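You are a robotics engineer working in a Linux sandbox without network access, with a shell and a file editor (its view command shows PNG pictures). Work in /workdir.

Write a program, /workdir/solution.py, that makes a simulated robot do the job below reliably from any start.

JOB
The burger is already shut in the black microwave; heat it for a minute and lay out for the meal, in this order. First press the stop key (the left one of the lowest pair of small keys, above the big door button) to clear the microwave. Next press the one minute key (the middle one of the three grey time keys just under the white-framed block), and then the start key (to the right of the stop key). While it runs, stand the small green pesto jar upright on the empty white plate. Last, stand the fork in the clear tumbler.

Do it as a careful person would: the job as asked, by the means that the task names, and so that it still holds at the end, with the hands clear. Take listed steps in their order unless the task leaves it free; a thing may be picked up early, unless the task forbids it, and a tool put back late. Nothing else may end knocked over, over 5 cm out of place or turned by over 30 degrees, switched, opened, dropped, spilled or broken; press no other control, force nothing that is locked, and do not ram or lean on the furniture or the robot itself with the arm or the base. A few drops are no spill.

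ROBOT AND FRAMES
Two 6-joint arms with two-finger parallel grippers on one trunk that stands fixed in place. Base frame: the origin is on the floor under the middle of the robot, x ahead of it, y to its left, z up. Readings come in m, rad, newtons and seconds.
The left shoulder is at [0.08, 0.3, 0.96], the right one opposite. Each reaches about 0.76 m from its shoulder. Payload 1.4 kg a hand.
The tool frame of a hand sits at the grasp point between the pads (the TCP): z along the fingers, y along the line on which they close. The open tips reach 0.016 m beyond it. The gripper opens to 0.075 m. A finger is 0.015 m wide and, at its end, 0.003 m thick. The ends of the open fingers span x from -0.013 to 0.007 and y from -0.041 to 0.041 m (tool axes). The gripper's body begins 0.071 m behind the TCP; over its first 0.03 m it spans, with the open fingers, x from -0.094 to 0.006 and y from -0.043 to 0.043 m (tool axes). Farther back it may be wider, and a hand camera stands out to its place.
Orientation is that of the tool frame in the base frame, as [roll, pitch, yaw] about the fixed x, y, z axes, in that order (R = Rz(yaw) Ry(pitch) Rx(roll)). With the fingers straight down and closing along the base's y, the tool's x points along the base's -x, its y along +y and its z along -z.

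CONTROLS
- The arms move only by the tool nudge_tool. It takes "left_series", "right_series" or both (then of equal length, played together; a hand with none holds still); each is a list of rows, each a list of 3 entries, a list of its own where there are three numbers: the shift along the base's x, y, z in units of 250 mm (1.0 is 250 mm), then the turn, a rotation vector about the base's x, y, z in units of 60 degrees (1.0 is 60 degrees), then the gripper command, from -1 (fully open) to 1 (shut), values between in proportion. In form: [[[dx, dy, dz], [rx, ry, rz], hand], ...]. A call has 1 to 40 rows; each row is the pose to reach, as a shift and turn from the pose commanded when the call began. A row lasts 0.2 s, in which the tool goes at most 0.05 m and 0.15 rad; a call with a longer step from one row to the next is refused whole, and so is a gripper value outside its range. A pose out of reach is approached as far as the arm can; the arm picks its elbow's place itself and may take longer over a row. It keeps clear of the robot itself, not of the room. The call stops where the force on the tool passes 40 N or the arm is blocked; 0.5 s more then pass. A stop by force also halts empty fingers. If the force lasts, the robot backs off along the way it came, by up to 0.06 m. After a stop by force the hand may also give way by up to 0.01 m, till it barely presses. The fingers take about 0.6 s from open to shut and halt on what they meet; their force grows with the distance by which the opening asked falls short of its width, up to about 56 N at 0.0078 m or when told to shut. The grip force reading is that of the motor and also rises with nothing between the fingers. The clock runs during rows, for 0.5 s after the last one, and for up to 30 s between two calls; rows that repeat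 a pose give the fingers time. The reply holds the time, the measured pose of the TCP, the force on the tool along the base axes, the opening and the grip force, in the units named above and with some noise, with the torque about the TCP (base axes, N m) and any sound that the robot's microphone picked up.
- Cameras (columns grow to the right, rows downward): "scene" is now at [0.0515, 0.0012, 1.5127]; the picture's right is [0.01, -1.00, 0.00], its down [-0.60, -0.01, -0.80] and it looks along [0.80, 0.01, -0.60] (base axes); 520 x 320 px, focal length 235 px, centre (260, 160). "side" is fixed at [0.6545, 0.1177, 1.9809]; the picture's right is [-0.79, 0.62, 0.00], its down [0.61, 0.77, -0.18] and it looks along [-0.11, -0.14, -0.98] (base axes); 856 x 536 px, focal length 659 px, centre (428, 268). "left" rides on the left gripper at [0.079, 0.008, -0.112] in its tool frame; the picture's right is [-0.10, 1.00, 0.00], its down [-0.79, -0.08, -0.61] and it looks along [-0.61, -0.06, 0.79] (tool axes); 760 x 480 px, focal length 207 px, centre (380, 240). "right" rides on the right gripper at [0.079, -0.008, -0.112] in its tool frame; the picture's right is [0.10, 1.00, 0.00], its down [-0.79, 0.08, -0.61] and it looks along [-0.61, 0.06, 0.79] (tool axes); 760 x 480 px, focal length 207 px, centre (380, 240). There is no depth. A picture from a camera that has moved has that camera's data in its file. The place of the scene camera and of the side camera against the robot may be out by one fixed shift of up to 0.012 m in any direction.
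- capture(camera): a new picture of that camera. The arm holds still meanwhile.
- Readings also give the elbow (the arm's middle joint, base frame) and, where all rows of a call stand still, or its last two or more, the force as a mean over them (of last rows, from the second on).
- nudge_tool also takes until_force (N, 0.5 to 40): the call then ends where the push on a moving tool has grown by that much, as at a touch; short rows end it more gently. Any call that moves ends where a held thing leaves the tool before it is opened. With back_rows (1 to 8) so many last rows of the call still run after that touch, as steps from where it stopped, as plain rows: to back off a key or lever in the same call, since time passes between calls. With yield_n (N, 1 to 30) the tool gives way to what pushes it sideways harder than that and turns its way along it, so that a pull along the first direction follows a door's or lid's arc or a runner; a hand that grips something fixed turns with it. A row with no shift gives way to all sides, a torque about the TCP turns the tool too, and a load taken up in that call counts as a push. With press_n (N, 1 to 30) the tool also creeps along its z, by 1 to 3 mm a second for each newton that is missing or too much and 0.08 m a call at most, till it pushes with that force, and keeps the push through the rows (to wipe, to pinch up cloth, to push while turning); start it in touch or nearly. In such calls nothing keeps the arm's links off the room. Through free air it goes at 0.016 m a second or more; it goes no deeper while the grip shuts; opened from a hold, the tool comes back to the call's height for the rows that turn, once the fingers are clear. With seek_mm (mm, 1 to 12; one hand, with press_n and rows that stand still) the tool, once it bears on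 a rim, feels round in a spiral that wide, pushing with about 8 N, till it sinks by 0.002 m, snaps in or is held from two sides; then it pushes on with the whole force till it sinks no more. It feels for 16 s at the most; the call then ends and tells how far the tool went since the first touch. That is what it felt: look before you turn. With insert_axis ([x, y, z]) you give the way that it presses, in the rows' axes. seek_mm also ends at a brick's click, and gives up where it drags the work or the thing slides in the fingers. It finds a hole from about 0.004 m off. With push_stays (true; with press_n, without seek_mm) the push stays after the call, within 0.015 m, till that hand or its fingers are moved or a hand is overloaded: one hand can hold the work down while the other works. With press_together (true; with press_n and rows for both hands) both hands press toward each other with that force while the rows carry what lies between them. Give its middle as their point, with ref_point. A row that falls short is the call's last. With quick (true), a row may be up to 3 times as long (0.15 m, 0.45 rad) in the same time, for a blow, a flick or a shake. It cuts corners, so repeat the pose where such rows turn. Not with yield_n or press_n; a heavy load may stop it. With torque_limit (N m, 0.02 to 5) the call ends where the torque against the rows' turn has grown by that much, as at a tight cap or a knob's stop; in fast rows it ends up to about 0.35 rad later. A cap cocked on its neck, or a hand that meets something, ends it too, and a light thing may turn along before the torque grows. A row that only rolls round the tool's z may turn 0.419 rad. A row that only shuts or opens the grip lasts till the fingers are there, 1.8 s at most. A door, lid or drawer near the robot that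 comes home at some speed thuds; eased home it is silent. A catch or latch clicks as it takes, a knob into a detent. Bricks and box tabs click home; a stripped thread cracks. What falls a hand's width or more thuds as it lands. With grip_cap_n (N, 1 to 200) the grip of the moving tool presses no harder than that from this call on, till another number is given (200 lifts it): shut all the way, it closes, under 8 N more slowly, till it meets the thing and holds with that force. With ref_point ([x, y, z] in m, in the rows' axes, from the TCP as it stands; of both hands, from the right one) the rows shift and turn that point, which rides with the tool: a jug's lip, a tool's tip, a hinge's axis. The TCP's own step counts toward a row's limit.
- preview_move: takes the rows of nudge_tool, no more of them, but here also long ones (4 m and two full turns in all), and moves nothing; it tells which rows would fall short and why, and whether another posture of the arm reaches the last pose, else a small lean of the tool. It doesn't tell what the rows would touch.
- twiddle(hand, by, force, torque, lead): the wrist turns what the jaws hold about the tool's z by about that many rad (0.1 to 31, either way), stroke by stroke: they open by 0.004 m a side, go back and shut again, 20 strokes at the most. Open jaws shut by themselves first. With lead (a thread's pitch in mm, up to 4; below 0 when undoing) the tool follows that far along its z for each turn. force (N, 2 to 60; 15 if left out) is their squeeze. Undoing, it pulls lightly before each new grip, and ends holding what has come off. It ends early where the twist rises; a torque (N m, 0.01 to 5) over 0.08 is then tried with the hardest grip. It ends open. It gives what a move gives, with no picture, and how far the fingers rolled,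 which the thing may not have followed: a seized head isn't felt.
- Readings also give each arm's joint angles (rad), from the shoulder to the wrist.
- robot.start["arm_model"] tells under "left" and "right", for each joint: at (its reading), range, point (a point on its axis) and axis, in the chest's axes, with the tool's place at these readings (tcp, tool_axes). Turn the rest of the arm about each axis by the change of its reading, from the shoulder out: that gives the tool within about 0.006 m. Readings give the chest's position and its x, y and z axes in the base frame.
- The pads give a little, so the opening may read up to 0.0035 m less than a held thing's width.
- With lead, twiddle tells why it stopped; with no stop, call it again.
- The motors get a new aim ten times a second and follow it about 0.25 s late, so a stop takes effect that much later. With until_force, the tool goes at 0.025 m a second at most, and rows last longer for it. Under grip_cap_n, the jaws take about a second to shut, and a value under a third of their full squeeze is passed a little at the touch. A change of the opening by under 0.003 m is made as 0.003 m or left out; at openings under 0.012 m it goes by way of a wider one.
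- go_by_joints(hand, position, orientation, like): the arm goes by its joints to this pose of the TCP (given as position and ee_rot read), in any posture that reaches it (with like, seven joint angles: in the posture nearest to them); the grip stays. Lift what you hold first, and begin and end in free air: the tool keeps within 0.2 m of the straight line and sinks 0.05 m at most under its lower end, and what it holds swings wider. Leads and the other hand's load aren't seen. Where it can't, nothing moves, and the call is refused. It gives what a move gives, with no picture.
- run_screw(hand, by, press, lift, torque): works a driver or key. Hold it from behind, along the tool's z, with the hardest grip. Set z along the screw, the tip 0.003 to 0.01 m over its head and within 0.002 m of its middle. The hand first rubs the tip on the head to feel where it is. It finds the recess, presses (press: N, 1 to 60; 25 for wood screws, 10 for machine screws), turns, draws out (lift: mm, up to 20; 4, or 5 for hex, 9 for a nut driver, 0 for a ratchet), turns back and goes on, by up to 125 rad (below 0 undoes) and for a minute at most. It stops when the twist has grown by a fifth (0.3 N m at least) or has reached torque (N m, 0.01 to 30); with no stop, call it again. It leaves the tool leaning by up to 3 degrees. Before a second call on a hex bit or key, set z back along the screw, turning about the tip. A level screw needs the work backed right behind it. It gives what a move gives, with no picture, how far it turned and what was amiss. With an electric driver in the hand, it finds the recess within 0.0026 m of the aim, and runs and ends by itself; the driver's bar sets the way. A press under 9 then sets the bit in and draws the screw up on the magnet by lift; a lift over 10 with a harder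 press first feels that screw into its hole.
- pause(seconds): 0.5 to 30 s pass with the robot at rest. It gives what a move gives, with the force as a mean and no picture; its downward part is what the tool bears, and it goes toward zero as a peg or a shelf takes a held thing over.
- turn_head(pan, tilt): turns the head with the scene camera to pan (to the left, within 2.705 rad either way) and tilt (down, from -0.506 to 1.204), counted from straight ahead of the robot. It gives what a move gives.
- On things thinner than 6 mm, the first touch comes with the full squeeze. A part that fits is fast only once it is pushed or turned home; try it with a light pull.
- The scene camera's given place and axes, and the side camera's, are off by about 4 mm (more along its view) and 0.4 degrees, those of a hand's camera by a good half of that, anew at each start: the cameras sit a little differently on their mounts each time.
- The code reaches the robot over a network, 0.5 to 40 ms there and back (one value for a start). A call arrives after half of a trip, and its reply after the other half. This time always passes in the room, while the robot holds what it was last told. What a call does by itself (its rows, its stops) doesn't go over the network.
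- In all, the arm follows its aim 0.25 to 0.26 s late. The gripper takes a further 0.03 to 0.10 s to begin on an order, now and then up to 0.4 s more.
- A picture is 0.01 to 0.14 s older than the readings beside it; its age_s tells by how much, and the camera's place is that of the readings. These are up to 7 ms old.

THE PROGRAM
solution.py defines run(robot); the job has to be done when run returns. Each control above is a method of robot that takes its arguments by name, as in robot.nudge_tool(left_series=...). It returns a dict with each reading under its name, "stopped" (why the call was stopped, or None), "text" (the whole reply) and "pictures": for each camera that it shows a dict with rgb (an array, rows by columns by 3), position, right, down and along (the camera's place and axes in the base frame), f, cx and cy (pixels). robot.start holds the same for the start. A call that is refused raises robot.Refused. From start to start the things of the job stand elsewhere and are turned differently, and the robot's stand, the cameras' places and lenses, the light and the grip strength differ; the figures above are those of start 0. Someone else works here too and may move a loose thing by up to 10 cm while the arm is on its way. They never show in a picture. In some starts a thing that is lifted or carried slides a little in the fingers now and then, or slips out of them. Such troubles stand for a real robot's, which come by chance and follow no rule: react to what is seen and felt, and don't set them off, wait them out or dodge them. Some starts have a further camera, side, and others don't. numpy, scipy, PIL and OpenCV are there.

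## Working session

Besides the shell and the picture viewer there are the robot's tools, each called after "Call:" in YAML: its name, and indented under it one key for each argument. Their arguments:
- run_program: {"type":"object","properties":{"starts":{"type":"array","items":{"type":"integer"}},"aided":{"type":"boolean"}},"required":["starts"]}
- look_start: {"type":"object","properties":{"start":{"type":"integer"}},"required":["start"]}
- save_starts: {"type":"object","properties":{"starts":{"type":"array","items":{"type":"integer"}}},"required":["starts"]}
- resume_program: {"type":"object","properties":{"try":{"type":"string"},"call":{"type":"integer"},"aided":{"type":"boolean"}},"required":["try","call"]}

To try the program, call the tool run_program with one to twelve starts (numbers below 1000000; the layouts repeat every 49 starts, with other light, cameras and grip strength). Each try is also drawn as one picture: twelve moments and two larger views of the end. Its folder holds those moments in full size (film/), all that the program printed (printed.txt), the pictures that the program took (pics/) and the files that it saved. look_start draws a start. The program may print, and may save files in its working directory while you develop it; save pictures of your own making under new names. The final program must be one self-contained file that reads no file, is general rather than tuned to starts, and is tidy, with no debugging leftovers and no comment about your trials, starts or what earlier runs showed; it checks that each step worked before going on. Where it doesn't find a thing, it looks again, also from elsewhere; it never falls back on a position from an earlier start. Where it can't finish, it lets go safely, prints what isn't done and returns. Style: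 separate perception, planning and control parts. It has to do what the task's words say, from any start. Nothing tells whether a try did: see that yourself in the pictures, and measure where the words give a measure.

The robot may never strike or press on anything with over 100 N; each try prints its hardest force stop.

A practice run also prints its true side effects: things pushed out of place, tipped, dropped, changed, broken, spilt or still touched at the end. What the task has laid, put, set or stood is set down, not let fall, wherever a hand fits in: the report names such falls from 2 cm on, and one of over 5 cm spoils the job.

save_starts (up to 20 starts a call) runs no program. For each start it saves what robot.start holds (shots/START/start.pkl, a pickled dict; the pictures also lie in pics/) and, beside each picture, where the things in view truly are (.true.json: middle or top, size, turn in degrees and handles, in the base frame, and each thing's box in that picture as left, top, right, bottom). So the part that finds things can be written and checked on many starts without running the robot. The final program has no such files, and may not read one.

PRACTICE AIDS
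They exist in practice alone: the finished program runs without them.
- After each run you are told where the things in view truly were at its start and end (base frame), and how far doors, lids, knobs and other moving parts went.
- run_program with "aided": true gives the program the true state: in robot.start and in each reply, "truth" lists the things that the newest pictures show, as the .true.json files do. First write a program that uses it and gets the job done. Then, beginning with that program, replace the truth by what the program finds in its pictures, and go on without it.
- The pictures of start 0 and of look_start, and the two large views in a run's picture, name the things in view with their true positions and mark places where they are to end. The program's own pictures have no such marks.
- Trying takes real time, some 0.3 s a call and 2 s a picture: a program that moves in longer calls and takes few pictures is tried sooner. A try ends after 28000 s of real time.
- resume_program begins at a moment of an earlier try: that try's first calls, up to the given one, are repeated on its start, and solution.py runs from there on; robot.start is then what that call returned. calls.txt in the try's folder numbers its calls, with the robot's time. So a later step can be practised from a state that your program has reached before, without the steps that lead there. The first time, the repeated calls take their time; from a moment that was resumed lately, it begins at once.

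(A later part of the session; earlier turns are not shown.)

```bash
cd /workdir; sed -n 1,330p src/e_control.py
```

```text
# ======================================================================================
# Control: the robot
# ======================================================================================

# A row that is out of reach ends the call, and the commanded pose stays as near to it as the arm can come.
SHORTFALL = re.compile(r"out of reach.*?row (?P<row>\d+).*?short by (?P<by>[\d.]+) m")


class Machine:
    """The robot with its newest readings."""

    def __init__(self, robot):
        self.robot, self.readings = robot, robot.start
        self.left, self.right = Arm(self, "left"), Arm(self, "right")
        self.head = None

    @property
    def clock(self):
        return self.readings["clock"]

    def move(self, paths):
        """Plays a path for each of the given arms."""
        length = max(map(len, paths.values()))
        paths = {arm: path + path[-1:] * (length - len(path)) for arm, path in paths.items()}
        for first in range(0, length, 40):
            parts = {arm: path[first:first + 40] for arm, path in paths.items()}
            series = {f"{arm.side}_series": arm.rows(part) for arm, part in parts.items()}
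            try:
                self.readings = self.robot.nudge_tool(**series)
            except self.robot.Refused as refusal:
                raise Setback(f"a move was refused: {refusal}") from refusal
            stopped, short = self.readings["stopped"], SHORTFALL.search(self.readings["text"])
            for arm, part in parts.items():
                if stopped:
                    arm.aim = arm.pose
                elif short:
                    last = part[int(short["row"]) - 1]
                    gap = arm.pose.position - last.position
                    arm.aim = last.shifted(gap * min(1.0, float(short["by"]) / (np.linalg.norm(gap) + 1e-6)))
                else:
                    arm.aim = part[-1]
                    arm.lag, arm.droop = arm.aim.position - arm.pose.position, arm.aim.axes @ arm.pose.axes.T
            way_left = max(apart(arm.aim.position, path[-1].position) for arm, path in paths.items())
            if stopped or (short and way_left > 0.02):
                raise Setback(f"a move was cut short: {stopped or 'out of reach'}")

    def wait_until(self, clock):
        while self.clock < clock:
            self.readings = self.robot.pause(seconds=float(np.clip(clock - self.clock, 0.5, 30)))

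    def heard(self, sound):
        return any(line.startswith("heard") and sound in line for line in self.readings["text"].splitlines())

    def picture(self, camera):
        return self.robot.capture(camera=camera)["pictures"][camera]

    def look(self, head=(0.0, 0.8)):
        """The head camera's picture with the head at this pan and tilt, less the arms."""
        if head != self.head:
            self.readings, self.head = self.robot.turn_head(pan=head[0], tilt=head[1]), head
        view = View(self.picture("scene"))
        for arm in (self.left, self.right):
            for part in arm.parts():
                view.hide(part)
        return view


class Load(NamedTuple):
    """A thing in the hand."""
    pose: Pose              # in tool axes
    hull: np.ndarray        # points in its own axes
    finder: Callable        # finds that pose anew in the hand's picture
    taken_at: Pose          # the hand's pose when it took it
    ground: float           # the counter's height there, by this hand's readings

    @property
    def points(self):
        return self.pose.carry(self.hull)


EMPTY = 0.001   # the most that fingers read over the opening asked, with nothing between them


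class Arm:
    def __init__(self, machine, side):
        self.machine, self.side = machine, side
        self.kinematics = Kinematics(machine.robot.start, side)
        self.aim = self.pose            # the commanded pose
        self.lag = np.zeros(3)          # by how much the soft joints stay behind it
        self.droop = np.eye(3)          # the same for the turn
        self.opening = FULL_OPENING     # as commanded
        self.load = None
        self.camera_offset = np.zeros(3)

    def reading(self, name):
        return self.machine.readings[f"{self.side}_{name}"]

    @property
    def pose(self):
        return Pose(np.array(self.reading("position")), Rotation.from_euler("xyz", self.reading("ee_rot")).as_matrix())

    @property
    def width(self):
        return self.reading("gripper_width")

    @property
    def holds(self):
        return self.load is not None and self.width > self.opening + EMPTY

    @property
    def parked(self):
        return np.linalg.norm(self.pose.position - PARK[self.side].position) < 0.05

    def parts(self):
        """Sets of points that span the gripper, the camera with its stalk, and the forearm."""
        points = self.pose.carry(hand_points(self.width))
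        corners = 0.045 * np.vstack([np.eye(3), -np.eye(3)])
        return points[:36], points[36:48], np.vstack([points[48:], self.reading("elbow") + corners])

    def rows(self, path):
        grip = 1 - 2 * self.opening / FULL_OPENING
        return [[((pose.position - self.aim.position) / 0.25).tolist(),
                 (turn_between(self.aim.axes, pose.axes) / np.radians(60)).tolist(), grip] for pose in path]

    def follow(self, path):
        self.machine.move({self: path})

    def go(self, *stops, step=0.04):
        self.follow(straight(self.aim, *stops, step=step))

    def route(self, pose):
        points = hand_points(self.opening)
        return self.kinematics.overhead(self.aim, pose, np.vstack([points, self.load.points]) if self.holds else points)

    def travel(self, pose):
        self.follow(self.route(pose))

    def shift(self, shift, step=0.04):
        self.go(self.aim.shifted(shift), step=step)

    def steer(self, pose, step=0.02):
        """Goes to the pose, allowing for the lag."""
        self.go(Pose(pose.position + self.lag, self.droop @ pose.axes), step=step)

    def settle(self, pose, within=0.003):
        for _ in range(2):
            if np.linalg.norm(pose.position - self.pose.position) > within:
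                self.steer(pose)

    def lower(self, floor):
        """Sinks in short steps till the hand rests on something, which is expected near the height `floor`.

        Returns how far the command went on beyond the touch.
        """
        stalled = 0.0
        while stalled < (0.008 if self.pose.position[2] < floor + 0.012 else 0.03):
            before = self.pose.position[2]
            if before < floor - 0.025:
                break
            step = np.clip(before - floor - 0.008, 0.006, 0.016)
            self.shift(-step * UP, step=0.006)
            sunk = before - self.pose.position[2]
            stalled = stalled + step - sunk if sunk < 0.6 * step else 0.0
        return stalled

    def set_down(self, floor):
        """Lowers the load till it stands, and eases off the push."""
        self.shift(self.lower(floor) * UP, step=0.01)

    def set_fingers(self, opening):
        self.opening, self.load = opening, None
        self.follow([self.aim] * 2)

    def grip(self, load, opening, least, most):
        """Closes toward this opening on a thing whose width lies between least and most."""
        self.set_fingers(opening)
        if not least < self.width < most:
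            raise Setback("the fingers did not close on the thing")
        self.load = load

    def release(self):
        """Opens just enough to be free of anything between the fingers."""
        self.set_fingers(min(FULL_OPENING, self.width + 0.025) if self.width > self.opening + EMPTY else self.opening)

    def finger_look(self, picture):
        return (picture, *self.pose, self.width)

    def look(self, hide_load=True):
        picture, pose = dict(self.machine.picture(self.side)), self.pose
        picture["position"] = picture["position"] + pose.axes @ self.camera_offset
        view = hand_view(picture, *pose, self.width)
        if self.holds and hide_load:
            view.hide(pose.carry(self.load.points))
        return view

    def check_hold(self):
        """Allows for a slide of the load between the pads."""
        self.load = self.load._replace(pose=self.load.finder(self.look(hide_load=False), self.pose, self.load.pose))


# ======================================================================================
# Control: the job
# ======================================================================================

PARK = {"left": Pose(np.array([0.16, 0.58, 1.15]), tool_axes(70, 40)),
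        "right": Pose(np.array([0.30, -0.33, 1.20]), tool_axes(0, 5))}
HEAD_POSES = [(0.0, 0.8), (-0.35, 0.6), (0.35, 0.85)]
LOOKOUTS = {"left": [(0.45, 0.27), (0.55, 0.15), (0.42, 0.08), (0.6, 0.38)], "right": [(0.47, -0.22), (0.52, -0.05)]}
SHAPES = {"jar": jar_shape, "plate": plate_shape, "tumbler": tumbler_shape}
SIZES = {"jar": (0.03, 0.09), "plate": (0.1, 0.02), "tumbler": (0.04, TUMBLER_RIM)}
# The least score at which a thing counts as seen: by the head's camera, and by a hand's.
ENOUGH = {"jar": (0.42, 0.42), "plate": (0.45, 0.45), "tumbler": (0.29, 0.4), "fork": (0.4, 0.55)}
ATTEMPTS = 5


class Job:
    def __init__(self, robot):
        self.machine = Machine(robot)
        self.arms = self.left, self.right = self.machine.left, self.machine.right
        self.known = {}         # where each thing was last seen
        self.panel = None
        self.slants = {}        # the hand's pitch and roll for each key
        self.room_needed = 0.016
        self.keyed = False      # whether a time may have been entered
        self.started = None     # when the microwave began to run
        self.spare_spot = None  # where the jar waits if it is in the way of the keys
        self.fork_rests = [RIGHT_WAY_UP]
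        self.tines_down = None  # which way round the fork hung over the tumbler, once it has

    # ---- looking

    def spot(self, view, name, near=None, reach=0.14, z=COUNTER):
        """The thing in this picture, or None."""
        if name == "fork":
            sighting = find_fork(view, self.known["tumbler"], near, reach, self.fork_rests)
        else:
            sighting = find_round(view, SHAPES[name], near, reach, z)
        if sighting.score < ENOUGH[name][view.pivot is not None]:
            return None
        self.known[name] = at_height(sighting.place, COUNTER)
        return sighting

    def search(self, arm, name, first=()):
        """Looks for the thing with a hand's camera, at these places and then all over its side."""
        for place in [*first, *(at_height(lookout, COUNTER) for lookout in LOOKOUTS[arm.side])]:
            for _ in range(3):
                arm.travel(plan_overview(arm.kinematics, place))
                sighting = self.spot(arm.look(), name, place, 0.16)
                if not sighting or apart(sighting.place, place) < 0.035:
                    break
                place = self.known[name]    # off the picture's middle, a part of it may be out of view
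            if sighting:
                return sighting
        return None

    def survey(self, name):
        """Finds the thing anew, with the head camera or else with the hands'."""
        if any(self.spot(self.machine.look(head), name) for head in HEAD_POSES):
            return
        for arm in self.arms[::-1] if name in ("jar", "plate") else self.arms:
            if not arm.holds:
                sighting = self.search(arm, name)
                self.park(arm)
                if sighting:
                    return
        raise Setback(f"the {name} is not to be seen")

    def glance(self, name):
        return self.spot(self.machine.look(), name, self.known[name])

    def obstacles(self, *names):
        return [Obstacle(self.known[name], *SIZES[name]) for name in names]

    # ---- getting ready, and clear

    def park(self, *arms):
        self.machine.move({arm: arm.route(PARK[arm.side]) for arm in arms})

    def get_ready(self):
        start = self.machine.robot.start
        looks = {arm: [arm.finger_look(start["pictures"][arm.side])] for arm in self.arms}
        self.park(*self.arms)
        for arm in self.arms:
            arm.camera_offset = camera_offset(looks[arm] + [arm.finger_look(self.machine.picture(arm.side))])[0]
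        for name in ("plate", "jar", "tumbler"):
            self.survey(name)

    def withdraw(self, arm):
        """Takes an empty hand out from between the things."""
        if arm.parked:
            return
        with suppress(Setback):
            arm.release()
            if arm.pose.position[2] < CLEAR_HEIGHT + 0.05:
                arm.steer(arm.pose.backed(0.06))
        with suppress(Setback):
            self.park(arm)

    def put_back(self, arm):
        taken_at = arm.load.taken_at
        with suppress(Setback):
            if np.linalg.norm(arm.pose.position - taken_at.position) > 0.06:
                arm.travel(taken_at.shifted(0.04 * UP))
            arm.set_down(taken_at.position[2])
        arm.release()

    def attempt(self, step):
        """Runs a step, and after a setback clears the empty hands and starts over."""
        for tries_left in reversed(range(ATTEMPTS)):
            try:
                return step()
            except Setback as setback:
                print(f"Setback: {setback}.")
                for arm in self.arms:
                    if arm.holds and not tries_left:
                        self.put_back(arm)
                    if not arm.holds:
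                        self.withdraw(arm)
                if not tries_left:
                    raise

    # ---- the microwave

    def see_panel(self):
        """Brings the panel's place up to date and tells the minutes on its display."""
        for _ in range(4):
            view, before = self.right.look(), self.panel
            panel = track_panel(view, before)
            jump = np.linalg.norm(panel.origin - before.origin)
            if panel.score > 0.5 and jump < 0.12:
```

```bash
cd /workdir; sed -n 330,645p src/e_control.py
```

```text
            if panel.score > 0.5 and jump < 0.12:
                self.panel = panel
                if jump < 0.02:
                    return read_minutes(view, panel)
        self.panel = None
        raise Setback("the microwave's keys are not to be seen")

    def face_panel(self):
        """Brings the hand before the panel and plans its ways to the keys; tells how much room they leave."""
        if self.panel is None:
            panels = (find_panel(self.machine.look(head)) for head in HEAD_POSES)
            self.panel = next((panel for panel in panels if panel and panel.score > 0.35), None)
        if self.panel is None:
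            raise Setback("the microwave's panel is not to be seen")
        arm = self.right
        arm.opening = 0.0
        heading = arm.kinematics.heading_to(self.panel.origin)
        arm.travel(tip_pose(self.panel.origin - 0.14 * level(heading) + 0.05 * UP, tool_axes(heading - 20, 20, 95)))
        self.see_panel()
        plans = {key: plan_key_slant(arm.kinematics, self.panel, key, self.obstacles("jar", "plate")) for key in KEYS}
        self.slants = {key: slant for key, (slant, _) in plans.items()}
        return min(room for _, room in plans.values())

    def make_room(self):
        """Faces the keys; if the jar stands in the wrist's way to them, it is put aside first."""
        arm = self.right
        if not arm.holds:
            self.survey("jar")
            if self.face_panel() > self.room_needed:
                return
            self.park(arm)
            bareness_at = partial(bareness, self.machine.look())
            self.spare_spot = plan_spare_spot(arm.kinematics, self.panel, self.known["jar"], bareness_at)
            self.take_jar(arm)
        self.carry_jar(arm, self.spare_spot)
        self.set_jar_down(arm, at_height(self.spare_spot, arm.load.ground))
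        if not self.spot(arm.look(), "jar", self.spare_spot):
            raise Setback("the jar is not seen standing where it was put aside")
        self.face_panel()

    def push(self, key, depth):
        """Closes in on the key look by look and pushes it once, by `depth` mm; tells whether it clicked."""
        arm = self.right
        arm.go(*key_approach(self.panel, key, key_axes(self.panel, *self.slants[key])))
        for _ in range(8):
            if "leant on" in self.machine.readings["text"] or arm.lag[2] < -0.022:
                self.room_needed += 0.015
                raise Setback("the arm is held up on its way to the keys")
            self.see_panel()
            tip = self.panel.locate(arm.pose.carry(KEY_TIP))
            miss, gap = np.subtract(KEYS[key], tip[:2]) - (0, 1.2), -tip[2]
            if gap < 4.5:
                break
            arm.shift(np.r_[miss * (0.9 if gap > 8 else 0.5), 0.5 * gap] @ self.panel.axes / 1000, step=0.01)
        on_target = gap < 4.5 and (np.abs(miss) < (4.5, 3.5)).all()
        arm.follow(key_stroke(arm.aim, self.panel, gap + depth) if on_target else [arm.aim.backed(0.025)])
        return self.machine.heard("click")

    def leave_keys(self):
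        self.right.go(tip_pose(self.panel.point(0, 10, -55), key_axes(self.panel, 14, 95)))

    def press(self, key, wanted=None):
        """Pushes the key, deeper each time, till it clicks or the display shows the wanted minutes."""
        for depth in (3, 3, 4, 5, 6):
            clicked = self.push(key, depth)
            if clicked and wanted is None:
                return
            for _ in range(3 if wanted else 0):
                if self.see_panel() == wanted:
                    return
                self.leave_keys()
            if clicked:
                break
        raise Setback(f"the {key} key did not work")

    def start_microwave(self):
        self.make_room()
        self.press("stop")
        if self.keyed:      # a running microwave is only paused by the first press
            self.press("stop")
        self.keyed = True
        self.press("one minute", " 1")
        self.press("start", " 0")
        self.started = self.machine.clock
        self.leave_keys()

    # ---- the jar

    def take_jar(self, arm):
        """Closes in on the jar look by look, and grips it."""
        arm.opening = FULL_OPENING
        for _ in range(3):
            jar = self.known["jar"]
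            axes = plan_jar_grip(arm.kinematics, jar, self.known["plate"], self.obstacles("plate", "tumbler"))
            arm.travel(jar_overlook(jar, axes))
            seen = self.spot(arm.look(), "jar", jar)
            if not seen:
                break
            if apart(seen.place, jar) > 0.035:
                continue
            for distance, leash, enough in ((0.095, 0.008, 0.42), (0.055, 0.004, 0.25)):
                arm.steer(jar_pose(seen.place, axes).backed(distance))
                seen = track_round(arm.look(), jar_shape, seen.place, leash)
                if seen.score < enough:
                    arm.go(jar_overlook(jar, axes))
                    break
            else:
                arm.steer(jar_pose(seen.place, axes))
                arm.settle(jar_pose(seen.place, axes))
                foot, jar_axes = seen.pose.seen_from(arm.pose)
                load = Load(Pose(foot * (1, 0, 1), jar_axes), JAR_HULL, find_held_jar, arm.pose, seen.place[2])
                return arm.grip(load, JAR_SQUEEZE, *JAR_WIDTHS)
        raise Setback("the jar is not where it was")

    def regrip_jar(self, arm, foot):
        """Stands the jar down where it hangs, and takes it anew."""
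        arm.set_down(arm.pose.position[2] - foot[2] + arm.load.ground)
        arm.set_fingers(FULL_OPENING)
        arm.steer(arm.pose.backed(0.08))
        self.known["jar"] = at_height(foot, COUNTER)
        self.take_jar(arm)

    def carry_jar(self, arm, place):
        """Brings the jar low over the place; in short stretches, so that it drags nothing far if it slides down.

        Once it has slid to its neck or lid, it goes no farther than it must to stand on something flat.
        """
        for _ in range(30):
            if not arm.holds:
                raise Setback("the jar has left the fingers")
            arm.check_hold()
            here, spot, weak = arm.pose, at_height(place, arm.load.ground), arm.width < JAR_WIDTHS[0]
            foot = here.carry(arm.load.pose.position)
            low, from_plate = spot[2] + JAR_CARRY - foot[2], apart(foot, self.known["plate"])
            goal = plan_set_down(arm.kinematics, arm.load.pose, spot, self.obstacles("tumbler"))
            if weak and from_plate > 0.135:
                self.regrip_jar(arm, foot)
            elif weak and from_plate < 0.05:
                return
            elif low > 0.01:
                arm.steer(here.shifted(low * UP), step=0.015)
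            elif apart(here.position, goal.position) > 0.015:
                stop = straight(here, goal, step=0.045)[0]
                arm.steer(Pose(at_height(stop.position, goal.position[2] + JAR_CARRY), stop.axes), step=0.025)
            else:
                return
        raise Setback("the jar does not come along")

    def set_jar_down(self, arm, spot):
        pose = plan_set_down(arm.kinematics, arm.load.pose, spot, self.obstacles("tumbler"))
        arm.steer(pose.shifted(0.016 * UP))
        arm.set_down(pose.position[2])
        arm.release()
        arm.go(pose.backed(0.08), pose.backed(0.12).shifted(0.06 * UP))

    def place_jar(self, arm):
        """Carries the jar over the plate, makes sure of that, and sets it down in the middle."""
        for _ in range(3):
            if not self.glance("plate"):
                self.spot(arm.look(), "plate", self.known["plate"])
            self.carry_jar(arm, self.known["plate"])
            plate = track_round(arm.look(), plate_shape, self.known["plate"])
            if plate.score > 0.6 and apart(plate.place, self.known["plate"]) < 0.04:
                self.known["plate"] = at_height(plate.place, COUNTER)
                return self.set_jar_down(arm, plate.place + PLATE_FLOOR * UP)
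        raise Setback("the plate is not where it was")

    def jar_on_plate(self, view):
        jar = self.spot(view, "jar", self.known["plate"], z=COUNTER + PLATE_FLOOR)
        plate = self.spot(view, "plate", self.known["plate"])
        return bool(jar and plate and apart(jar.place, plate.place) < 0.045)

    def arm_for_jar(self):
        """The right arm, unless the jar or the plate is far off for it and nearer to the left."""
        left, right = (max(arm.kinematics.distance_to(self.known[name]) for name in ("jar", "plate"))
                       for arm in self.arms)
        return self.left if right > max(0.6, left + 0.02) else self.right

    def stand_jar(self):
        arm = next((arm for arm in self.arms if arm.holds), None)
        if arm is None:
            if self.right.parked:
                if self.jar_on_plate(self.machine.look()):
                    return
                self.survey("jar")
            arm = self.arm_for_jar()
            if arm is self.left:
                self.park(self.right)
            self.take_jar(arm)
        self.place_jar(arm)
        if not self.jar_on_plate(arm.look()):
            raise Setback("the jar is not seen standing on the plate")
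        self.park(arm)

    # ---- the fork

    def follow_fork(self, arm, fork, leash):
        """The fork as the hand sees it now, or None if it doesn't lie as it did."""
        view, rests = arm.look(), self.fork_rests
        seen = track_fork(view, fork, rests, leash)
        rival = track_fork(view, find_fork(view, self.known["tumbler"], fork.place, 0.12, rests), rests)
        moved = rival.score > seen.score + 0.04 and apart(rival.place, seen.place) > 0.025
        return seen if seen.score > 0.63 and level(seen.heading) @ level(fork.heading) > 0.95 and not moved else None

    def take_fork(self, arm):
        """Closes in on the fork look by look, and grips it with the fingertips on the counter."""
        arm.opening = FORK_OPENING
        self.spot(self.machine.look(), "fork")
        for _ in range(3):
            fork = self.search(arm, "fork", [self.known["fork"]] if "fork" in self.known else [])
            if not fork:
                break
            grip = plan_fork_grip(arm.kinematics, fork, self.obstacles("tumbler", "jar", "plate"))
            arm.travel(grip.overlook(fork, 0.12, arm.kinematics.heading_to(fork.place)))
            for leash, distance in ((0.01, 0.055), (0.006, 0.022), (0.002, 0.012)):
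                fork = self.follow_fork(arm, fork, leash)
                if not fork:
                    break
                pose = grip.pose(fork)
                arm.steer(grip.overlook(fork, distance) if distance > 0.03 else pose.backed(distance))
            else:
                self.fork_rests = [RIGHT_WAY_UP, *FORK_ON_EDGE]
                arm.lower(pose.position[2])
                load = Load(fork.pose.seen_from(pose), FORK_HULL, find_held_fork, pose, fork.place[2])
                arm.grip(load, 0.0, EMPTY, 0.02)
                return arm.go(pose.backed(0.04), step=0.015)
        raise Setback("the fork is not to be seen")

    def check_fork(self, arm):
        """A fork that has swung in the fingers can't be aimed; it is laid down, to be taken anew."""
        before = arm.load.pose
        arm.check_hold()
        if np.linalg.norm(turn_between(before.axes, arm.load.pose.axes)) > 0.2:
            self.put_back(arm)
            raise Setback("the fork has swung in the fingers")

    def tumbler_stays(self, tumbler):
        if self.glance("tumbler") and apart(self.known["tumbler"], tumbler) > 0.035:
            raise Setback("the tumbler has been moved")
        self.known["tumbler"] = at_height(tumbler, COUNTER)

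    def place_fork(self, arm):
        """Hangs the fork over the tumbler, makes sure of that, and lowers it to the floor."""
        for aside in (0.105, 0.13, -0.09):
            expected = self.known["tumbler"]
            arm.travel(tumbler_overlook(arm.kinematics, expected, aside))
            self.check_fork(arm)
            tumbler = self.spot(arm.look(), "tumbler", expected)
            if not tumbler:
                self.survey("tumbler")
            elif apart(tumbler.place, expected) < 0.04:
                break
        else:
            raise Setback("the tumbler is not where it was")
        plan = partial(plan_insertion, arm.kinematics, tumbler=tumbler.place, obstacles=self.obstacles("jar", "plate"))
        arm.go(plan(arm.load.points)[0].shifted(0.04 * UP), step=0.03)
        self.check_fork(arm)
        entry, rest = plan(arm.load.points)
        self.tines_down = arm.load.pose.axes[0, 0] > 0
        arm.settle(entry.shifted(0.022 * UP))
        self.tumbler_stays(tumbler.place)
        arm.steer(entry.shifted(-0.025 * UP))
        arm.steer(rest.shifted(0.025 * UP))
        arm.set_down(rest.position[2])
        if abs(arm.pose.position[2] - rest.position[2]) > 0.022:
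            raise Setback("the fork did not come to rest on the tumbler's floor")
        self.tumbler_stays(tumbler.place)
        arm.set_fingers(0.05)
        arm.go(rest.backed(0.09).shifted(0.015 * UP), rest.backed(0.12).shifted(0.08 * UP))

    def fork_in_tumbler(self, arm):
        for distance in (0, 0.05):
            arm.travel(tumbler_overlook(arm.kinematics, self.known["tumbler"], 0.07).backed(distance))
            view = arm.look()
            tumbler = self.spot(view, "tumbler", self.known["tumbler"])
            if find_standing_fork(view, tumbler.place if tumbler else self.known["tumbler"], self.tines_down) > 0.56:
                return True
        return False

    def stand_fork(self):
        arm = self.left
        if not arm.holds:
            if self.tines_down is not None and self.fork_in_tumbler(arm):
                return self.park(arm)
            self.survey("tumbler")
            self.take_fork(arm)
        self.place_fork(arm)
        if not self.fork_in_tumbler(arm):
            raise Setback("the fork is not seen standing in the tumbler")
        self.park(arm)

    def finish(self):
        """Waits out the minute, and brings the jar back if it is then seen off the plate."""
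        self.machine.wait_until(self.started + 60)
        view = self.machine.look()
        if self.jar_on_plate(view):
            return
        if self.spot(view, "jar") and apart(self.known["jar"], self.known["plate"]) > 0.07:
            self.stand_jar()


def run(robot):
    job = Job(robot)
    steps = {"finding the things": job.get_ready, "starting the microwave": job.start_microwave,
             "standing the jar on the plate": job.stand_jar, "standing the fork in the tumbler": job.stand_fork,
             "waiting for the microwave": job.finish}
    for index, step in enumerate(steps.values()):
        try:
            job.attempt(step)
        except (Setback, robot.Refused) as trouble:
            print(f"Not done: {', '.join(list(steps)[index:])} ({trouble}).")
            return
    print("Done.")
```

```bash
cd /workdir; cat runs/039_start183/printed.txt | tail -30; sed -n '/#6[0-9]/,$p' runs/039_start183/log.txt | cut -c1-220 | head -120; cat dev/t_ff.py; cat dev/p_resume.py; cat dev/show.py
```

```text
Setback: a move was cut short: stopped in row 1 (left hand): the held thing left the tool; the commanded pose 
Setback: a move was cut short: stopped in row 4 (left hand): the held thing left the tool; the commanded pose 
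Setback: the fork is not to be seen.
Setback: the fork is not to be seen.
Setback: the fork is not to be seen.
Not done: standing the fork in the tumbler, waiting for the microwave (the fork is not to be seen).
   #60 track_fork left fork 0.85 (430 257 897) h147 err(4 0) -5
   #60 find_fork left fork 0.45 (423 262 900) h147 err(-3 5) -5
   #60 track_fork left fork 0.86 (426 262 898) h147 err(-0 5) -5
120.0 take_fork/steer L n4 d(18.0 0.1 -58.6) p(415.5 262.4 952.1) F(-7 2 -3) w32 lag0
   #61 track_fork left fork 0.90 (431 257 897) h148 err(5 0) -4
   #61 find_fork left fork 0.44 (446 287 897) h345 err(20 30) -167
   #61 track_fork left fork 0.54 (446 287 897) h345 err(20 30) -167
123.4 take_fork/steer L n3 d(34.1 -17.3 -19.7) p(446.1 246.0 932.8) F(-5 2 -1) w32 lag1
   #62 track_fork left fork 0.85 (432 258 897) h147 err(6 1) -5
   #62 find_fork left fork 0.58 (436 255 892) h147 err(10 -2) -5
   #62 track_fork left fork 0.84 (432 258 897) h147 err(6 1) -5
127.0 take_fork/steer L n1 d(7.4 -2.6 -9.3) p(456.7 243.5 926.3) F(-2 0 0) w32 lag3
127.9 take_fork/lower L n2 d(0.0 0.0 -6.1) p(459.6 242.4 923.1) F(-1 0 1) w32 lag6
128.6 take_fork/lower L n1 d(0.0 0.0 -6.0) p(459.5 242.4 914.8) F(0 1 1) w32 lag4
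129.3 take_fork/lower L n1 d(0.0 0.0 -6.0) p(459.7 242.1 914.4) F(1 1 7) w32 lag9
130.1 take_fork/lower L n1 d(0.0 0.0 -6.0) p(459.6 242.5 914.2) F(3 -0 10) w32 lag15
131.2 grip/set_fingers L n2 d(0.0 0.0 0.0) p(463.0 242.0 914.4) F(2 1 7) w9 lag15
132.5 stand_fork/take_fork L n4 d(-12.7 8.0 50.9) p(443.2 248.8 943.6) F(-2 -1 -2) w2 lag-6 in(41 -5 16) tilt4/p71
133.5 place_fork/travel L n8 d(96.9 84.1 165.2) p(443.5 248.7 948.5) F(1 -0 0) w0 lag-167 in(44 -5 24) tilt0/p70 stopped in row 1 (left hand): the held thing left the tool; the commanded pose is now the measured one
   TRUE fork (413 262 911) yaw 152.0 tilt 0 [0.9, 0.922]
PRINT Setback: a move was cut short: stopped in row 1 (left hand): the held thing left the tool; the commanded pose is now the measured one.
134.4 release/set_fingers L n2 d(0.0 0.0 0.0) p(443.5 248.7 948.5) F(-0 0 -0) w0 lag0
135.6 withdraw/steer L n3 d(-16.9 11.1 56.5) p(426.9 259.6 999.9) F(-2 -1 -4) w0 lag-5
138.9 withdraw/park L n14 d(-266.6 320.2 145.0) p(159.8 580.1 1149.5) F(2 -1 -0) w0 lag-0
   #63 find_round scene tumbler 0.52 (596 219 900) err(5 -4)
   #64 find_fork scene fork 0.60 (448 238 900) h158E err(35 -24) 6
143.2 search/travel L n11 d(213.0 -330.3 -39.6) p(374.5 255.0 1112.1) F(-5 3 -8) w32 lag2
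   #65 find_fork left fork 0.67 (435 257 896) h149 err(22 -5) -3
   #65 plan_fork_grip ForkGrip(tines_down=True, tilt=20, lean=0)
147.7 take_fork/travel L n5 d(26.2 18.1 -100.2) p(400.9 268.8 1012.9) F(2 0 2) w32 lag3
   #66 track_fork left fork 0.75 (427 260 893) h148 err(14 -2) -4
   #66 find_fork left fork 0.46 (429 260 890) h147 err(16 -2) -5
   #66 track_fork left fork 0.77 (426 260 893) h148 err(13 -2) -4
153.4 take_fork/steer L n4 d(15.0 -1.8 -62.3) p(413.1 268.7 948.9) F(-3 0 -0) w32 lag1
   #67 track_fork left fork 0.80 (421 260 894) h147 err(8 -2) -5
   #67 find_fork left fork 0.47 (489 216 900) h324E err(76 -46) 172
   #67 track_fork left fork 0.66 (490 215 898) h324E err(77 -47) 172
157.9 take_fork/steer L n2 d(27.1 -21.5 -19.2) p(437.5 246.9 929.5) F(-6 2 -1) w32 lag1
   #68 track_fork left fork 0.85 (422 261 894) h147 err(9 -1) -5
   #68 find_fork left fork 0.53 (438 251 895) h500E err(25 -11) -12
   #68 track_fork left fork 0.71 (434 254 891) h507 err(21 -8) -5
163.4 take_fork/steer L n1 d(6.0 0.4 -8.8) p(446.2 246.7 923.0) F(1 0 2) w32 lag3
164.1 take_fork/lower L n1 d(0.0 0.0 -6.0) p(449.1 246.5 918.8) F(1 1 2) w32 lag5
164.8 take_fork/lower L n1 d(0.0 0.0 -6.0) p(448.5 246.4 914.8) F(1 0 4) w32 lag7
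165.6 take_fork/lower L n1 d(0.0 0.0 -6.0) p(448.6 246.2 914.6) F(2 1 8) w32 lag13
166.3 take_fork/lower L n1 d(0.0 0.0 -6.0) p(448.3 246.9 914.2) F(2 -0 10) w32 lag18
167.6 grip/set_fingers L n2 d(0.0 0.0 0.0) p(449.5 246.4 914.3) F(0 1 9) w9 lag18
169.1 stand_fork/take_fork L n4 d(-11.8 7.5 51.1) p(436.5 251.4 942.7) F(0 -1 -2) w0 lag-4 in(49 -8 16) tilt3/p70 stopped in row 4 (left hand): the held thing left the tool; the commanded pose is now the measured one
PRINT Setback: a move was cut short: stopped in row 4 (left hand): the held thing left the tool; the commanded pose is now the measured one.
170.0 release/set_fingers L n2 d(0.0 0.0 0.0) p(436.4 251.0 942.5) F(0 -0 -0) w0 lag-0
171.2 withdraw/steer L n3 d(-16.9 10.7 56.6) p(421.7 262.1 993.6) F(2 -2 -0) w0 lag-6
174.5 withdraw/park L n14 d(-259.6 317.9 150.7) p(157.5 579.8 1148.4) F(3 1 4) w0 lag-2
   #69 find_round scene tumbler 0.50 (596 218 900) err(5 -5)
   #70 find_fork scene fork 0.62 (450 242 900) h163E err(52 -25) 7
179.0 search/travel L n11 d(214.9 -327.0 -39.6) p(372.9 254.0 1111.8) F(-5 2 -7) w32 lag1
   #71 find_fork left fork 0.61 (441 254 894) h153 err(43 -13) -3
   #71 plan_fork_grip ForkGrip(tines_down=True, tilt=20, lean=0)
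183.5 take_fork/travel L n4 d(29.3 11.3 -102.2) p(404.8 264.6 1009.8) F(-4 1 -2) w32 lag2
   #72 track_fork left fork 0.69 (439 254 892) h153 err(41 -13) -3
   #72 find_fork left fork 0.46 (391 275 904) h512 err(-7 8) -4
   #72 track_fork left fork 0.87 (399 273 901) h512 err(1 6) -4
188.8 search/travel L n4 d(-38.9 -1.0 102.2) p(366.1 262.1 1112.6) F(-3 1 -3) w32 lag2
   #73 find_fork left fork 0.64 (450 260 893) h155 err(52 -7) -1
   #73 plan_fork_grip ForkGrip(tines_down=True, tilt=20, lean=0)
193.0 take_fork/travel L n4 d(47.7 6.1 -103.1) p(414.9 266.7 1013.5) F(-4 -1 -0) w32 lag6
   #74 track_fork left fork 0.62 (451 257 895) h341E err(53 -10) -175
   #74 find_fork left fork 0.48 (407 269 894) h512 err(9 2) -4
   #74 track_fork left fork 0.83 (408 269 893) h512 err(10 2) -4
197.9 search/travel L n4 d(-38.8 -1.4 103.1) p(374.8 269.4 1109.6) F(-6 4 -6) w32 lag-1
   #75 find_fork left fork 0.61 (438 254 894) h153 err(40 -13) -3
   #75 plan_fork_grip ForkGrip(tines_down=True, tilt=20, lean=0)
202.2 take_fork/travel L n4 d(27.1 -4.1 -101.7) p(400.8 262.8 1010.6) F(2 -1 3) w32 lag2
   #76 track_fork left fork 0.67 (435 252 893) h153 err(37 -15) -3
   #76 find_fork left fork 0.43 (400 273 899) h512 err(2 6) -4
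   #76 track_fork left fork 0.88 (401 274 898) h513 err(3 7) -3
PRINT Setback: the fork is not to be seen.
206.7 release/set_fingers L n2 d(0.0 0.0 0.0) p(400.7 262.9 1010.3) F(0 -0 2) w32 lag2
207.8 withdraw/steer L n3 d(-29.8 10.6 51.0) p(372.7 274.5 1054.8) F(0 -1 -2) w32 lag-5
210.7 withdraw/park L n12 d(-211.5 305.5 90.3) p(159.6 578.7 1146.0) F(1 -0 -4) w32 lag-4
   #77 find_round scene tumbler 0.53 (596 218 900) err(5 -5)
   #78 find_fork scene fork 0.61 (450 242 900) h163E err(52 -25) 7
214.8 search/travel L n11 d(214.9 -327.1 -39.6) p(372.6 252.8 1112.0) F(-6 2 -7) w32 lag2
   #79 find_fork left fork 0.63 (450 254 893) h159E err(52 -13) 3
   #79 plan_fork_grip ForkGrip(tines_down=True, tilt=25, lean=0)
218.5 take_fork/travel L n5 d(27.0 13.9 -112.5) p(400.1 265.4 999.5) F(-2 1 0) w32 lag2
   #80 track_fork left fork 0.68 (435 255 890) h153 err(37 -12) -3
   #80 find_fork left fork 0.48 (409 270 893) h512 err(11 3) -4
   #80 track_fork left fork 0.83 (409 269 893) h512 err(11 2) -4
223.3 search/travel L n5 d(-27.2 -3.9 112.5) p(372.8 263.5 1110.1) F(-5 1 -6) w32 lag-0
   #81 find_fork left fork 0.64 (485 239 892) h156E err(87 -28) 0
226.0 search/travel L n1 d(34.8 -13.3 0.0) p(408.2 250.5 1107.0) F(-2 1 -4) w32 lag-3
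   #82 find_fork left fork 0.58 (457 241 894) h150E err(59 -26) -6
   #82 plan_fork_grip ForkGrip(tines_down=True, tilt=30, lean=0)
229.9 take_fork/travel L n6 d(-1.8 11.7 -114.7) p(405.6 261.5 997.6) F(0 -1 2) w32 lag2
   #83 track_fork left fork 0.65 (456 250 892) h339E err(58 -17) -177
   #83 find_fork left fork 0.33 (514 278 899) h193E err(116 11) 37
   #83 track_fork left fork 0.46 (513 277 900) h193E err(115 10) 37
235.3 search/travel L n6 d(-25.6 -9.3 114.7) p(379.1 257.4 1108.3) F(-2 1 -3) w32 lag-2
   #84 find_fork left fork 0.60 (455 252 892) h155 err(57 -15) -1
   #84 plan_fork_grip ForkGrip(tines_down=True, tilt=25, lean=0)
239.2 take_fork/travel L n5 d(31.7 11.4 -107.2) p(411.7 263.8 1003.3) F(-5 -0 -3) w32 lag0
   #85 track_fork left fork 0.63 (458 252 894) h339E err(60 -15) -177
   #85 find_fork left fork 0.42 (401 275 897) h513 err(3 8) -3
   #85 track_fork left fork 0.88 (401 275 898) h513 err(3 8) -3
PRINT Setback: the fork is not to be seen.
244.5 release/set_fingers L n2 d(0.0 0.0 0.0) p(411.7 264.0 1003.1) F(-1 -1 2) w32 lag-0
245.7 withdraw/steer L n3 d(-33.8 11.8 48.1) p(380.8 275.3 1045.5) F(0 -2 -3) w32 lag-6
248.6 withdraw/park L n12 d(-220.0 304.8 98.7) p(162.6 578.6 1147.1) F(1 2 2) w32 lag-3
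   #86 find_round scene tumbler 0.53 (596 219 900) err(5 -4)
   #87 find_fork scene fork 0.62 (450 242 900) h163E err(52 -25) 7
253.0 search/travel L n11 d(214.9 -327.0 -39.6) p(375.3 250.2 1111.8) F(-2 1 -2) w32 lag1
   #88 find_fork left fork 0.61 (448 252 893) h154 err(50 -15) -2
   #88 plan_fork_grip ForkGrip(tines_down=True, tilt=25, lean=0)
258.1 take_fork/travel L n5 d(32.4 11.3 -106.4) p(409.1 260.5 1008.5) F(2 0 2) w32 lag5
   #89 track_fork left fork 0.63 (454 248 894) h338E err(56 -19) -178
   #89 find_fork left fork 0.45 (397 276 901) h512 err(-1 9) -4
   #89 track_fork left fork 0.87 (398 275 899) h512 err(0 8) -4
263.7 search/travel L n5 d(-34.8 -2.8 106.4) p(372.9 261.3 1110.1) F(-3 2 -4) w32 lag-0
   #90 find_fork left fork 0.60 (434 254 896) h153 err(36 -13) -3
   #90 plan_fork_grip ForkGrip(tines_down=True, tilt=20, lean=0)
import sys,pickle,glob,time,os
import numpy as np
exec(''.join(open(f).read() for f in sorted(glob.glob(os.environ.get('SRC','/workdir/src')+'/*.py'))))
D=pickle.load(open('/workdir/dev/fork.pkl','rb'))
def mk(d):
    v=View(d['pic'],d['pivot']); v.free=d['free'].astype(np.float32); return v
def one(d):
    v=mk(d); c=at_height(d['fork']['centre'],.9); t=time.time()
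    near=None if d['pivot'] is None else c+[.03,-.03,0]
    r=find_fork(v,d['tumbler'],near,.16); e=1000*apart(r.place,c); h=(r.heading-d['fork']['yaw']+180)%360-180
    t=time.time()-t
    v=mk(d); v.hide(Sighting(c,d['fork']['yaw'],0).pose.carry(FORK_HULL*[1.3,4,1]+[0,0,0]))   # with the fork hidden: false scores
    f=find_fork(v,d['tumbler'],near,.16)
    return d['id'],d['pivot'] is None,r.score,e,h,f.score if apart(f.place,c)>.05 else 0,t
if __name__=='__main__':
    from multiprocessing import Pool
    R=Pool(2).map(one,[d for d in D if d['tag']!='follow_fork'])
    for head in (True,False):
        Q=[r for r in R if r[1]==head]; ok=[r for r in Q if r[3]<45 and min(abs(r[4]),180-abs(r[4]))<12]
        print('head' if head else 'hand',len(ok),'/',len(Q),'flipped',sum(abs(r[4])>90 for r in ok),'true',np.percentile([r[2] for r in ok],[0,5,20,50]).round(2),'false',np.percentile([r[5] for r in Q],[50,80,95,100]).round(2),'t %.2f'%np.mean([r[6] for r in Q]))
        print(' bad:',' '.join('%s %.2f/%.0f/%.0f'%(r[0],*r[2:5]) for r in Q if r not in ok))
        print(' low:',' '.join('%s %.2f'%(r[0],r[2]) for r in sorted(ok,key=lambda r:r[2])[:6]),' high false:',' '.join('%s %.2f'%(r[0],r[5]) for r in sorted(Q,key=lambda r:-r[5])[:5]))

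# dev: resume at the fork
_MODEL = {'left': {'at': [0.00419, 0.13299, 0.0, 2.0567, 0.95609, 1.56539, -0.00349], 'range': [[-2.58309, 3.01942], [-1.53589, 2.05949], [0.0, 0.0], [0.03491, 3.05433], [-1.53589, 1.53589], [0.03491, 3.10669], [-2.05949, 2.05949]], 'point': [[0.06, 0.3, -0.0409], [0.08, 0.2999, 0.0], [0.08, 0.2999, 0.0], [0.115, 0.2997, 0.2617], [0.3494, 0.2987, 0.1684], [0.3886, 0.2986, 0.0943], [0.3489, 0.2986, 0.0591]], 'axis': [[0.0, 0.0, -1.0], [0.0042, 1.0, 0.0], [0.0, 0.0, 0.0], [0.0042, 1.0, 0.0], [0.0042, 1.0, 0.0], [1.0, -0.0042, -0.0042], [0.0042, 0.0054, 1.0]], 'slides': [False, False, False, False, False, False, False], 'tcp': [0.3044, 0.2982, -0.0717], 'tool_axes': [[-1.0, 0.0077, 0.0042], [0.0077, 1.0, -0.0055], [-0.0042, -0.0054, -1.0]]}, 'right': {'at': [-0.00489, 0.13806, 0.0, 2.0656, 0.9348, 1.57743, -0.00471], 'range': [[-2.58309, 3.01942], [-1.53589, 2.05949], [0.0, 0.0], [0.03491, 3.05433], [-1.53589, 1.53589], [0.03491, 3.10669], [-2.05949, 2.05949]], 'point': [[0.06, -0.3, -0.0409], [0.08, -0.3001, 0.0], [0.08, -0.3001, 0.0], [0.1163, -0.3003, 0.2615], [0.3494, -0.3014, 0.165], [0.3891, -0.3016, 0.0911], [0.3497, -0.3016, 0.0557]], 'axis': [[0.0, 0.0, 1.0], [0.0049, 1.0, 0.0], [0.0, 0.0, 0.0], [0.0049, 1.0, 0.0], [0.0049, 1.0, 0.0], [-1.0, 0.0049, -0.0031], [0.0031, -0.0066, -1.0]], 'slides': [False, False, False, False, False, False, False], 'tcp': [0.3061, -0.3025, -0.0755], 'tool_axes': [[-1.0, 0.0003, -0.0031], [0.0003, 1.0, -0.0066], [0.0031, -0.0066, -1.0]]}}
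_mi = Machine.__init__
def _mi2(s, robot):
    robot.start = dict(robot.start); robot.start.setdefault('arm_model', _MODEL)
    robot.start['pictures'] = {h: robot.capture(camera=h)['pictures'][h] for h in ('left', 'right')}
    _mi(s, robot)
Machine.__init__ = _mi2
_gr = Job.get_ready
def _gr2(s): _gr(s); s.fork_rests = [RIGHT_WAY_UP, *FORK_ON_EDGE]
Job.get_ready = _gr2
Job.finish = Job.start_microwave = Job.stand_jar = lambda s: None
import sys,cv2,numpy as np,glob,pickle
cols,sc=int(sys.argv[1]),float(sys.argv[2]); ims=[]
for a in sys.argv[3:]:
    if ':' in a: r,s=a.split(':'); L=pickle.load(open('/workdir/runs/%03d_start%s/log.pkl'%(int(r),s),'rb')); continue
    e=L[int(a.rstrip('m'))]; im=np.ascontiguousarray(e['pic']['rgb'][...,::-1])
    if e['cam']!='scene': im=im[::-1,::-1]
    if a.endswith('m'): h,w=im.shape[:2]; im=im[h//8:h-h//8,w//8:w-w//8]
    im=cv2.resize(im,(int(760*sc),int(480*sc)),interpolation=cv2.INTER_AREA); cv2.putText(im,'%s #%s'%(s,a),(3,14),0,.45,(0,255,255),1); ims.append(im)
while len(ims)%cols: ims.append(ims[0]*0)
cv2.imwrite('/workdir/m1.png',np.vstack([np.hstack(ims[i:i+cols]) for i in range(0,len(ims),cols)]))
```

```bash
cd /workdir/dev; python show.py 2 1 39:183 70 71 72 74; cat spy.py
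```

```text
# ---------------- dev only
import pickle as _pickle, time as _time, traceback as _tb, sys as _sys
_LOG = []; _OUT = []; _T = {}; _ARMS = {}
_ai = Arm.__init__
def _ai2(s, m, side): _ai(s, m, side); _ARMS[side] = s
Arm.__init__ = _ai2
def _say(*a): _OUT.append(' '.join(str(x) for x in a))
def _v(x, k=1000, f='%.0f'): return '(' + ' '.join(f % (k * y) for y in x) + ')'
class _Spy:
    def __init__(s, r): s._r = r; s.start = r.start; s.Refused = r.Refused; s.last = r.start; s._t(r.start)
    def _t(s, r, quiet=False):
        for x in r.get('truth') or []:
            if x['name'] in ('green pesto jar', 'side plate', 'tumbler', 'fork'):
                o = _T.get(x['name'])
                if o and not (quiet and x['name'] == ('fork' if len(quiet[0].load.hull) > 20 else 'green pesto jar')) and np.linalg.norm(np.subtract(o['centre'], x['centre'])) > .004: _say('   TRUE', x['name'], _v(x['centre']), 'yaw', x.get('yaw'), 'tilt', x.get('tilt'), x.get('foot_top_z'))
                if not o or np.linalg.norm(np.subtract(o['centre'], x['centre'])) > .004: _T[x['name']] = x
    def __getattr__(s, n):
        def call(**k):
            r = getattr(s._r, n)(**k)
            fr = _sys._getframe(1); names = []
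            while fr and len(names) < 9: names.append(fr.f_code.co_name); fr = fr.f_back
            tag = '/'.join([x for x in names[::-1] if x not in ('move', 'follow', 'go', 'shift', 'run', '_run', 'picture') and not x.startswith('<')][-2:])
            if n == 'capture':
                if 'heard' in r.get('text', ''): _say('   CAPTURE', [l for l in r['text'].split('\n') if 'heard' in l])
                s._t(r); _LOG.append(dict(tag=tag, cam=k['camera'], pic=r['pictures'][k['camera']], truth=dict(_T), last={a: b for a, b in s.last.items() if a not in ('pictures', 'truth')}, line=len(_OUT), load={h: (tuple(A.load.pose), A.load.hull) for h, A in _ARMS.items() if A.load is not None}))
            else:
                s.last = r
                extra = [l[:330] for l in r['text'].split('\n') if l and not l.startswith(('left_', 'right_', 'chest', 'head ', 'clock', 'right joints', 'left joints', 'left_mean'))]
                o = '%.1f %s' % (r['clock'], tag)
                for h in ('left', 'right'):
                    if h + '_series' in k:
                        o += ' %s n%d d%s p%s F%s w%.0f' % (h[0].upper(), len(k[h + '_series']), _v(k[h + '_series'][-1][0], 250, '%.1f'), _v(r[h + '_position'], 1000, '%.1f'), _v(r[h + '_wrist_force'], 1), 1000 * r[h + '_gripper_width'])
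                        A = _ARMS.get(h)
                        if A is not None:
                            o += ' lag%.0f' % (1000 * (r[h + '_position'][2] - A.aim.position[2]) - 250 * k[h + '_series'][-1][0][2])
                            if A.load is not None:
                                P = Pose(np.array(r[h + '_position']), Rotation.from_euler('xyz', r[h + '_ee_rot']).as_matrix())
                                for x in r.get('truth') or []:
                                    if x['name'] == ('fork' if len(A.load.hull) > 20 else 'green pesto jar'): o += ' in' + _v(P.local(np.array(x['centre']))) + ' tilt%s/p%.0f' % (x.get('tilt'), -np.degrees(np.arcsin(P.axes[2, 2])))
                _say(o, *extra); s._t(r, [A for A in _ARMS.values() if A.load is not None and A.width > .002])
            return r
        return call
def _wrap(name, show):
    f = globals()[name]
    def g(*a, **k):
        r = f(*a, **k); t = show(r, *a, **k)
        if t: _say('   #%d' % (len(_LOG) - 1), name, t)
        return r
    globals()[name] = g
def _sight(r, n):
    t = _T.get(n); e = '' if not t else ' err' + _v(r.place[:2] - t['centre'][:2]) + (' %.0f' % ((r.heading - t['yaw'] + 180) % 360 - 180) if n == 'fork' else '')
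    _LOG[-1].setdefault('seen', []).append((n, r.place, r.heading, r.score))
    return '%s %s %.2f %s%s%s' % (_LOG[-1]['cam'], n[-7:], r.score, _v(r.place), ' h%.0f%s' % (r.heading, 'E' * (r.rest is not RIGHT_WAY_UP)) if n == 'fork' else '', e)
_wrap('find_round', lambda r, v, m, *a, **k: _sight(r, {'jar_shape': 'green pesto jar', 'plate_shape': 'side plate', 'tumbler_shape': 'tumbler'}[m.__name__]))
_wrap('track_round', lambda r, v, m, *a, **k: _sight(r, {'jar_shape': 'green pesto jar', 'plate_shape': 'side plate', 'tumbler_shape': 'tumbler'}[m.__name__]))
_wrap('find_fork', lambda r, *a, **k: _sight(r, 'fork'))
_wrap('track_fork', lambda r, *a, **k: _sight(r, 'fork') if _sys._getframe(2).f_code.co_name != 'find_fork' else None)
_rd = read_minutes
def read_minutes(*a):
    r = _rd(*a); _OUT[-1] += ' ' + repr(r); return r
_wrap('camera_offset', lambda r, *a: '%s %.2f' % (_v(r[0], 1000, '%.1f'), r[1]))
_wrap('plan_fork_grip', lambda r, *a: str(r))
_wrap('track_panel', lambda r, v, p: '%.2f tip%s' % (r.score, _v(r.locate(Pose(np.array(_S.last['right_position']), Rotation.from_euler('xyz', _S.last['right_ee_rot']).as_matrix()).carry(KEY_TIP)), 1, '%.1f')))
_wrap('find_standing_fork', lambda r, *a: '%.2f' % r)
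_wrap('plan_key_slant', lambda r, *a: '%s (0 %d %d) room %.0f' % (a[2], *r[0], 1000 * r[1]))
_wrap('plan_spare_spot', lambda r, *a: '%s bare %.2f' % (_v(r), a[3](r)))
_wrap('find_held_jar', lambda r, v, H, h: r is not h and 'SLID by%s' % _v(r.seen_from(h).position))
_wrap('find_held_fork', lambda r, v, H, h: r is not h and 'SLID by%s rot%s' % (_v(r.position - h.position), _v(np.degrees(turn_between(h.axes, r.axes)), 1)))
_print = print
def print(*a):
    _say('PRINT', *a); _print(*[str(x)[:110] for x in a])
_run = run
def run(robot):
    global _S
    _S = _Spy(robot); _LOG.clear(); _OUT.clear(); _T.clear(); _S._t(robot.start)
    np.set_printoptions(precision=3, suppress=True, linewidth=200)
    try: _run(_S)
    except Exception: _say('EXC ' + ' '.join(l.strip().split(', in ')[-1] for l in _tb.format_exc().split('\n') if 'File' in l) + ' ' + _tb.format_exc().strip().split('\n')[-1]); print(_tb.format_exc().strip().split('\n')[-1][:150])
    _pickle.dump(_LOG, open('log.pkl', 'wb')); open('log.txt', 'w').write('\n'.join(_OUT) + '\n')
```

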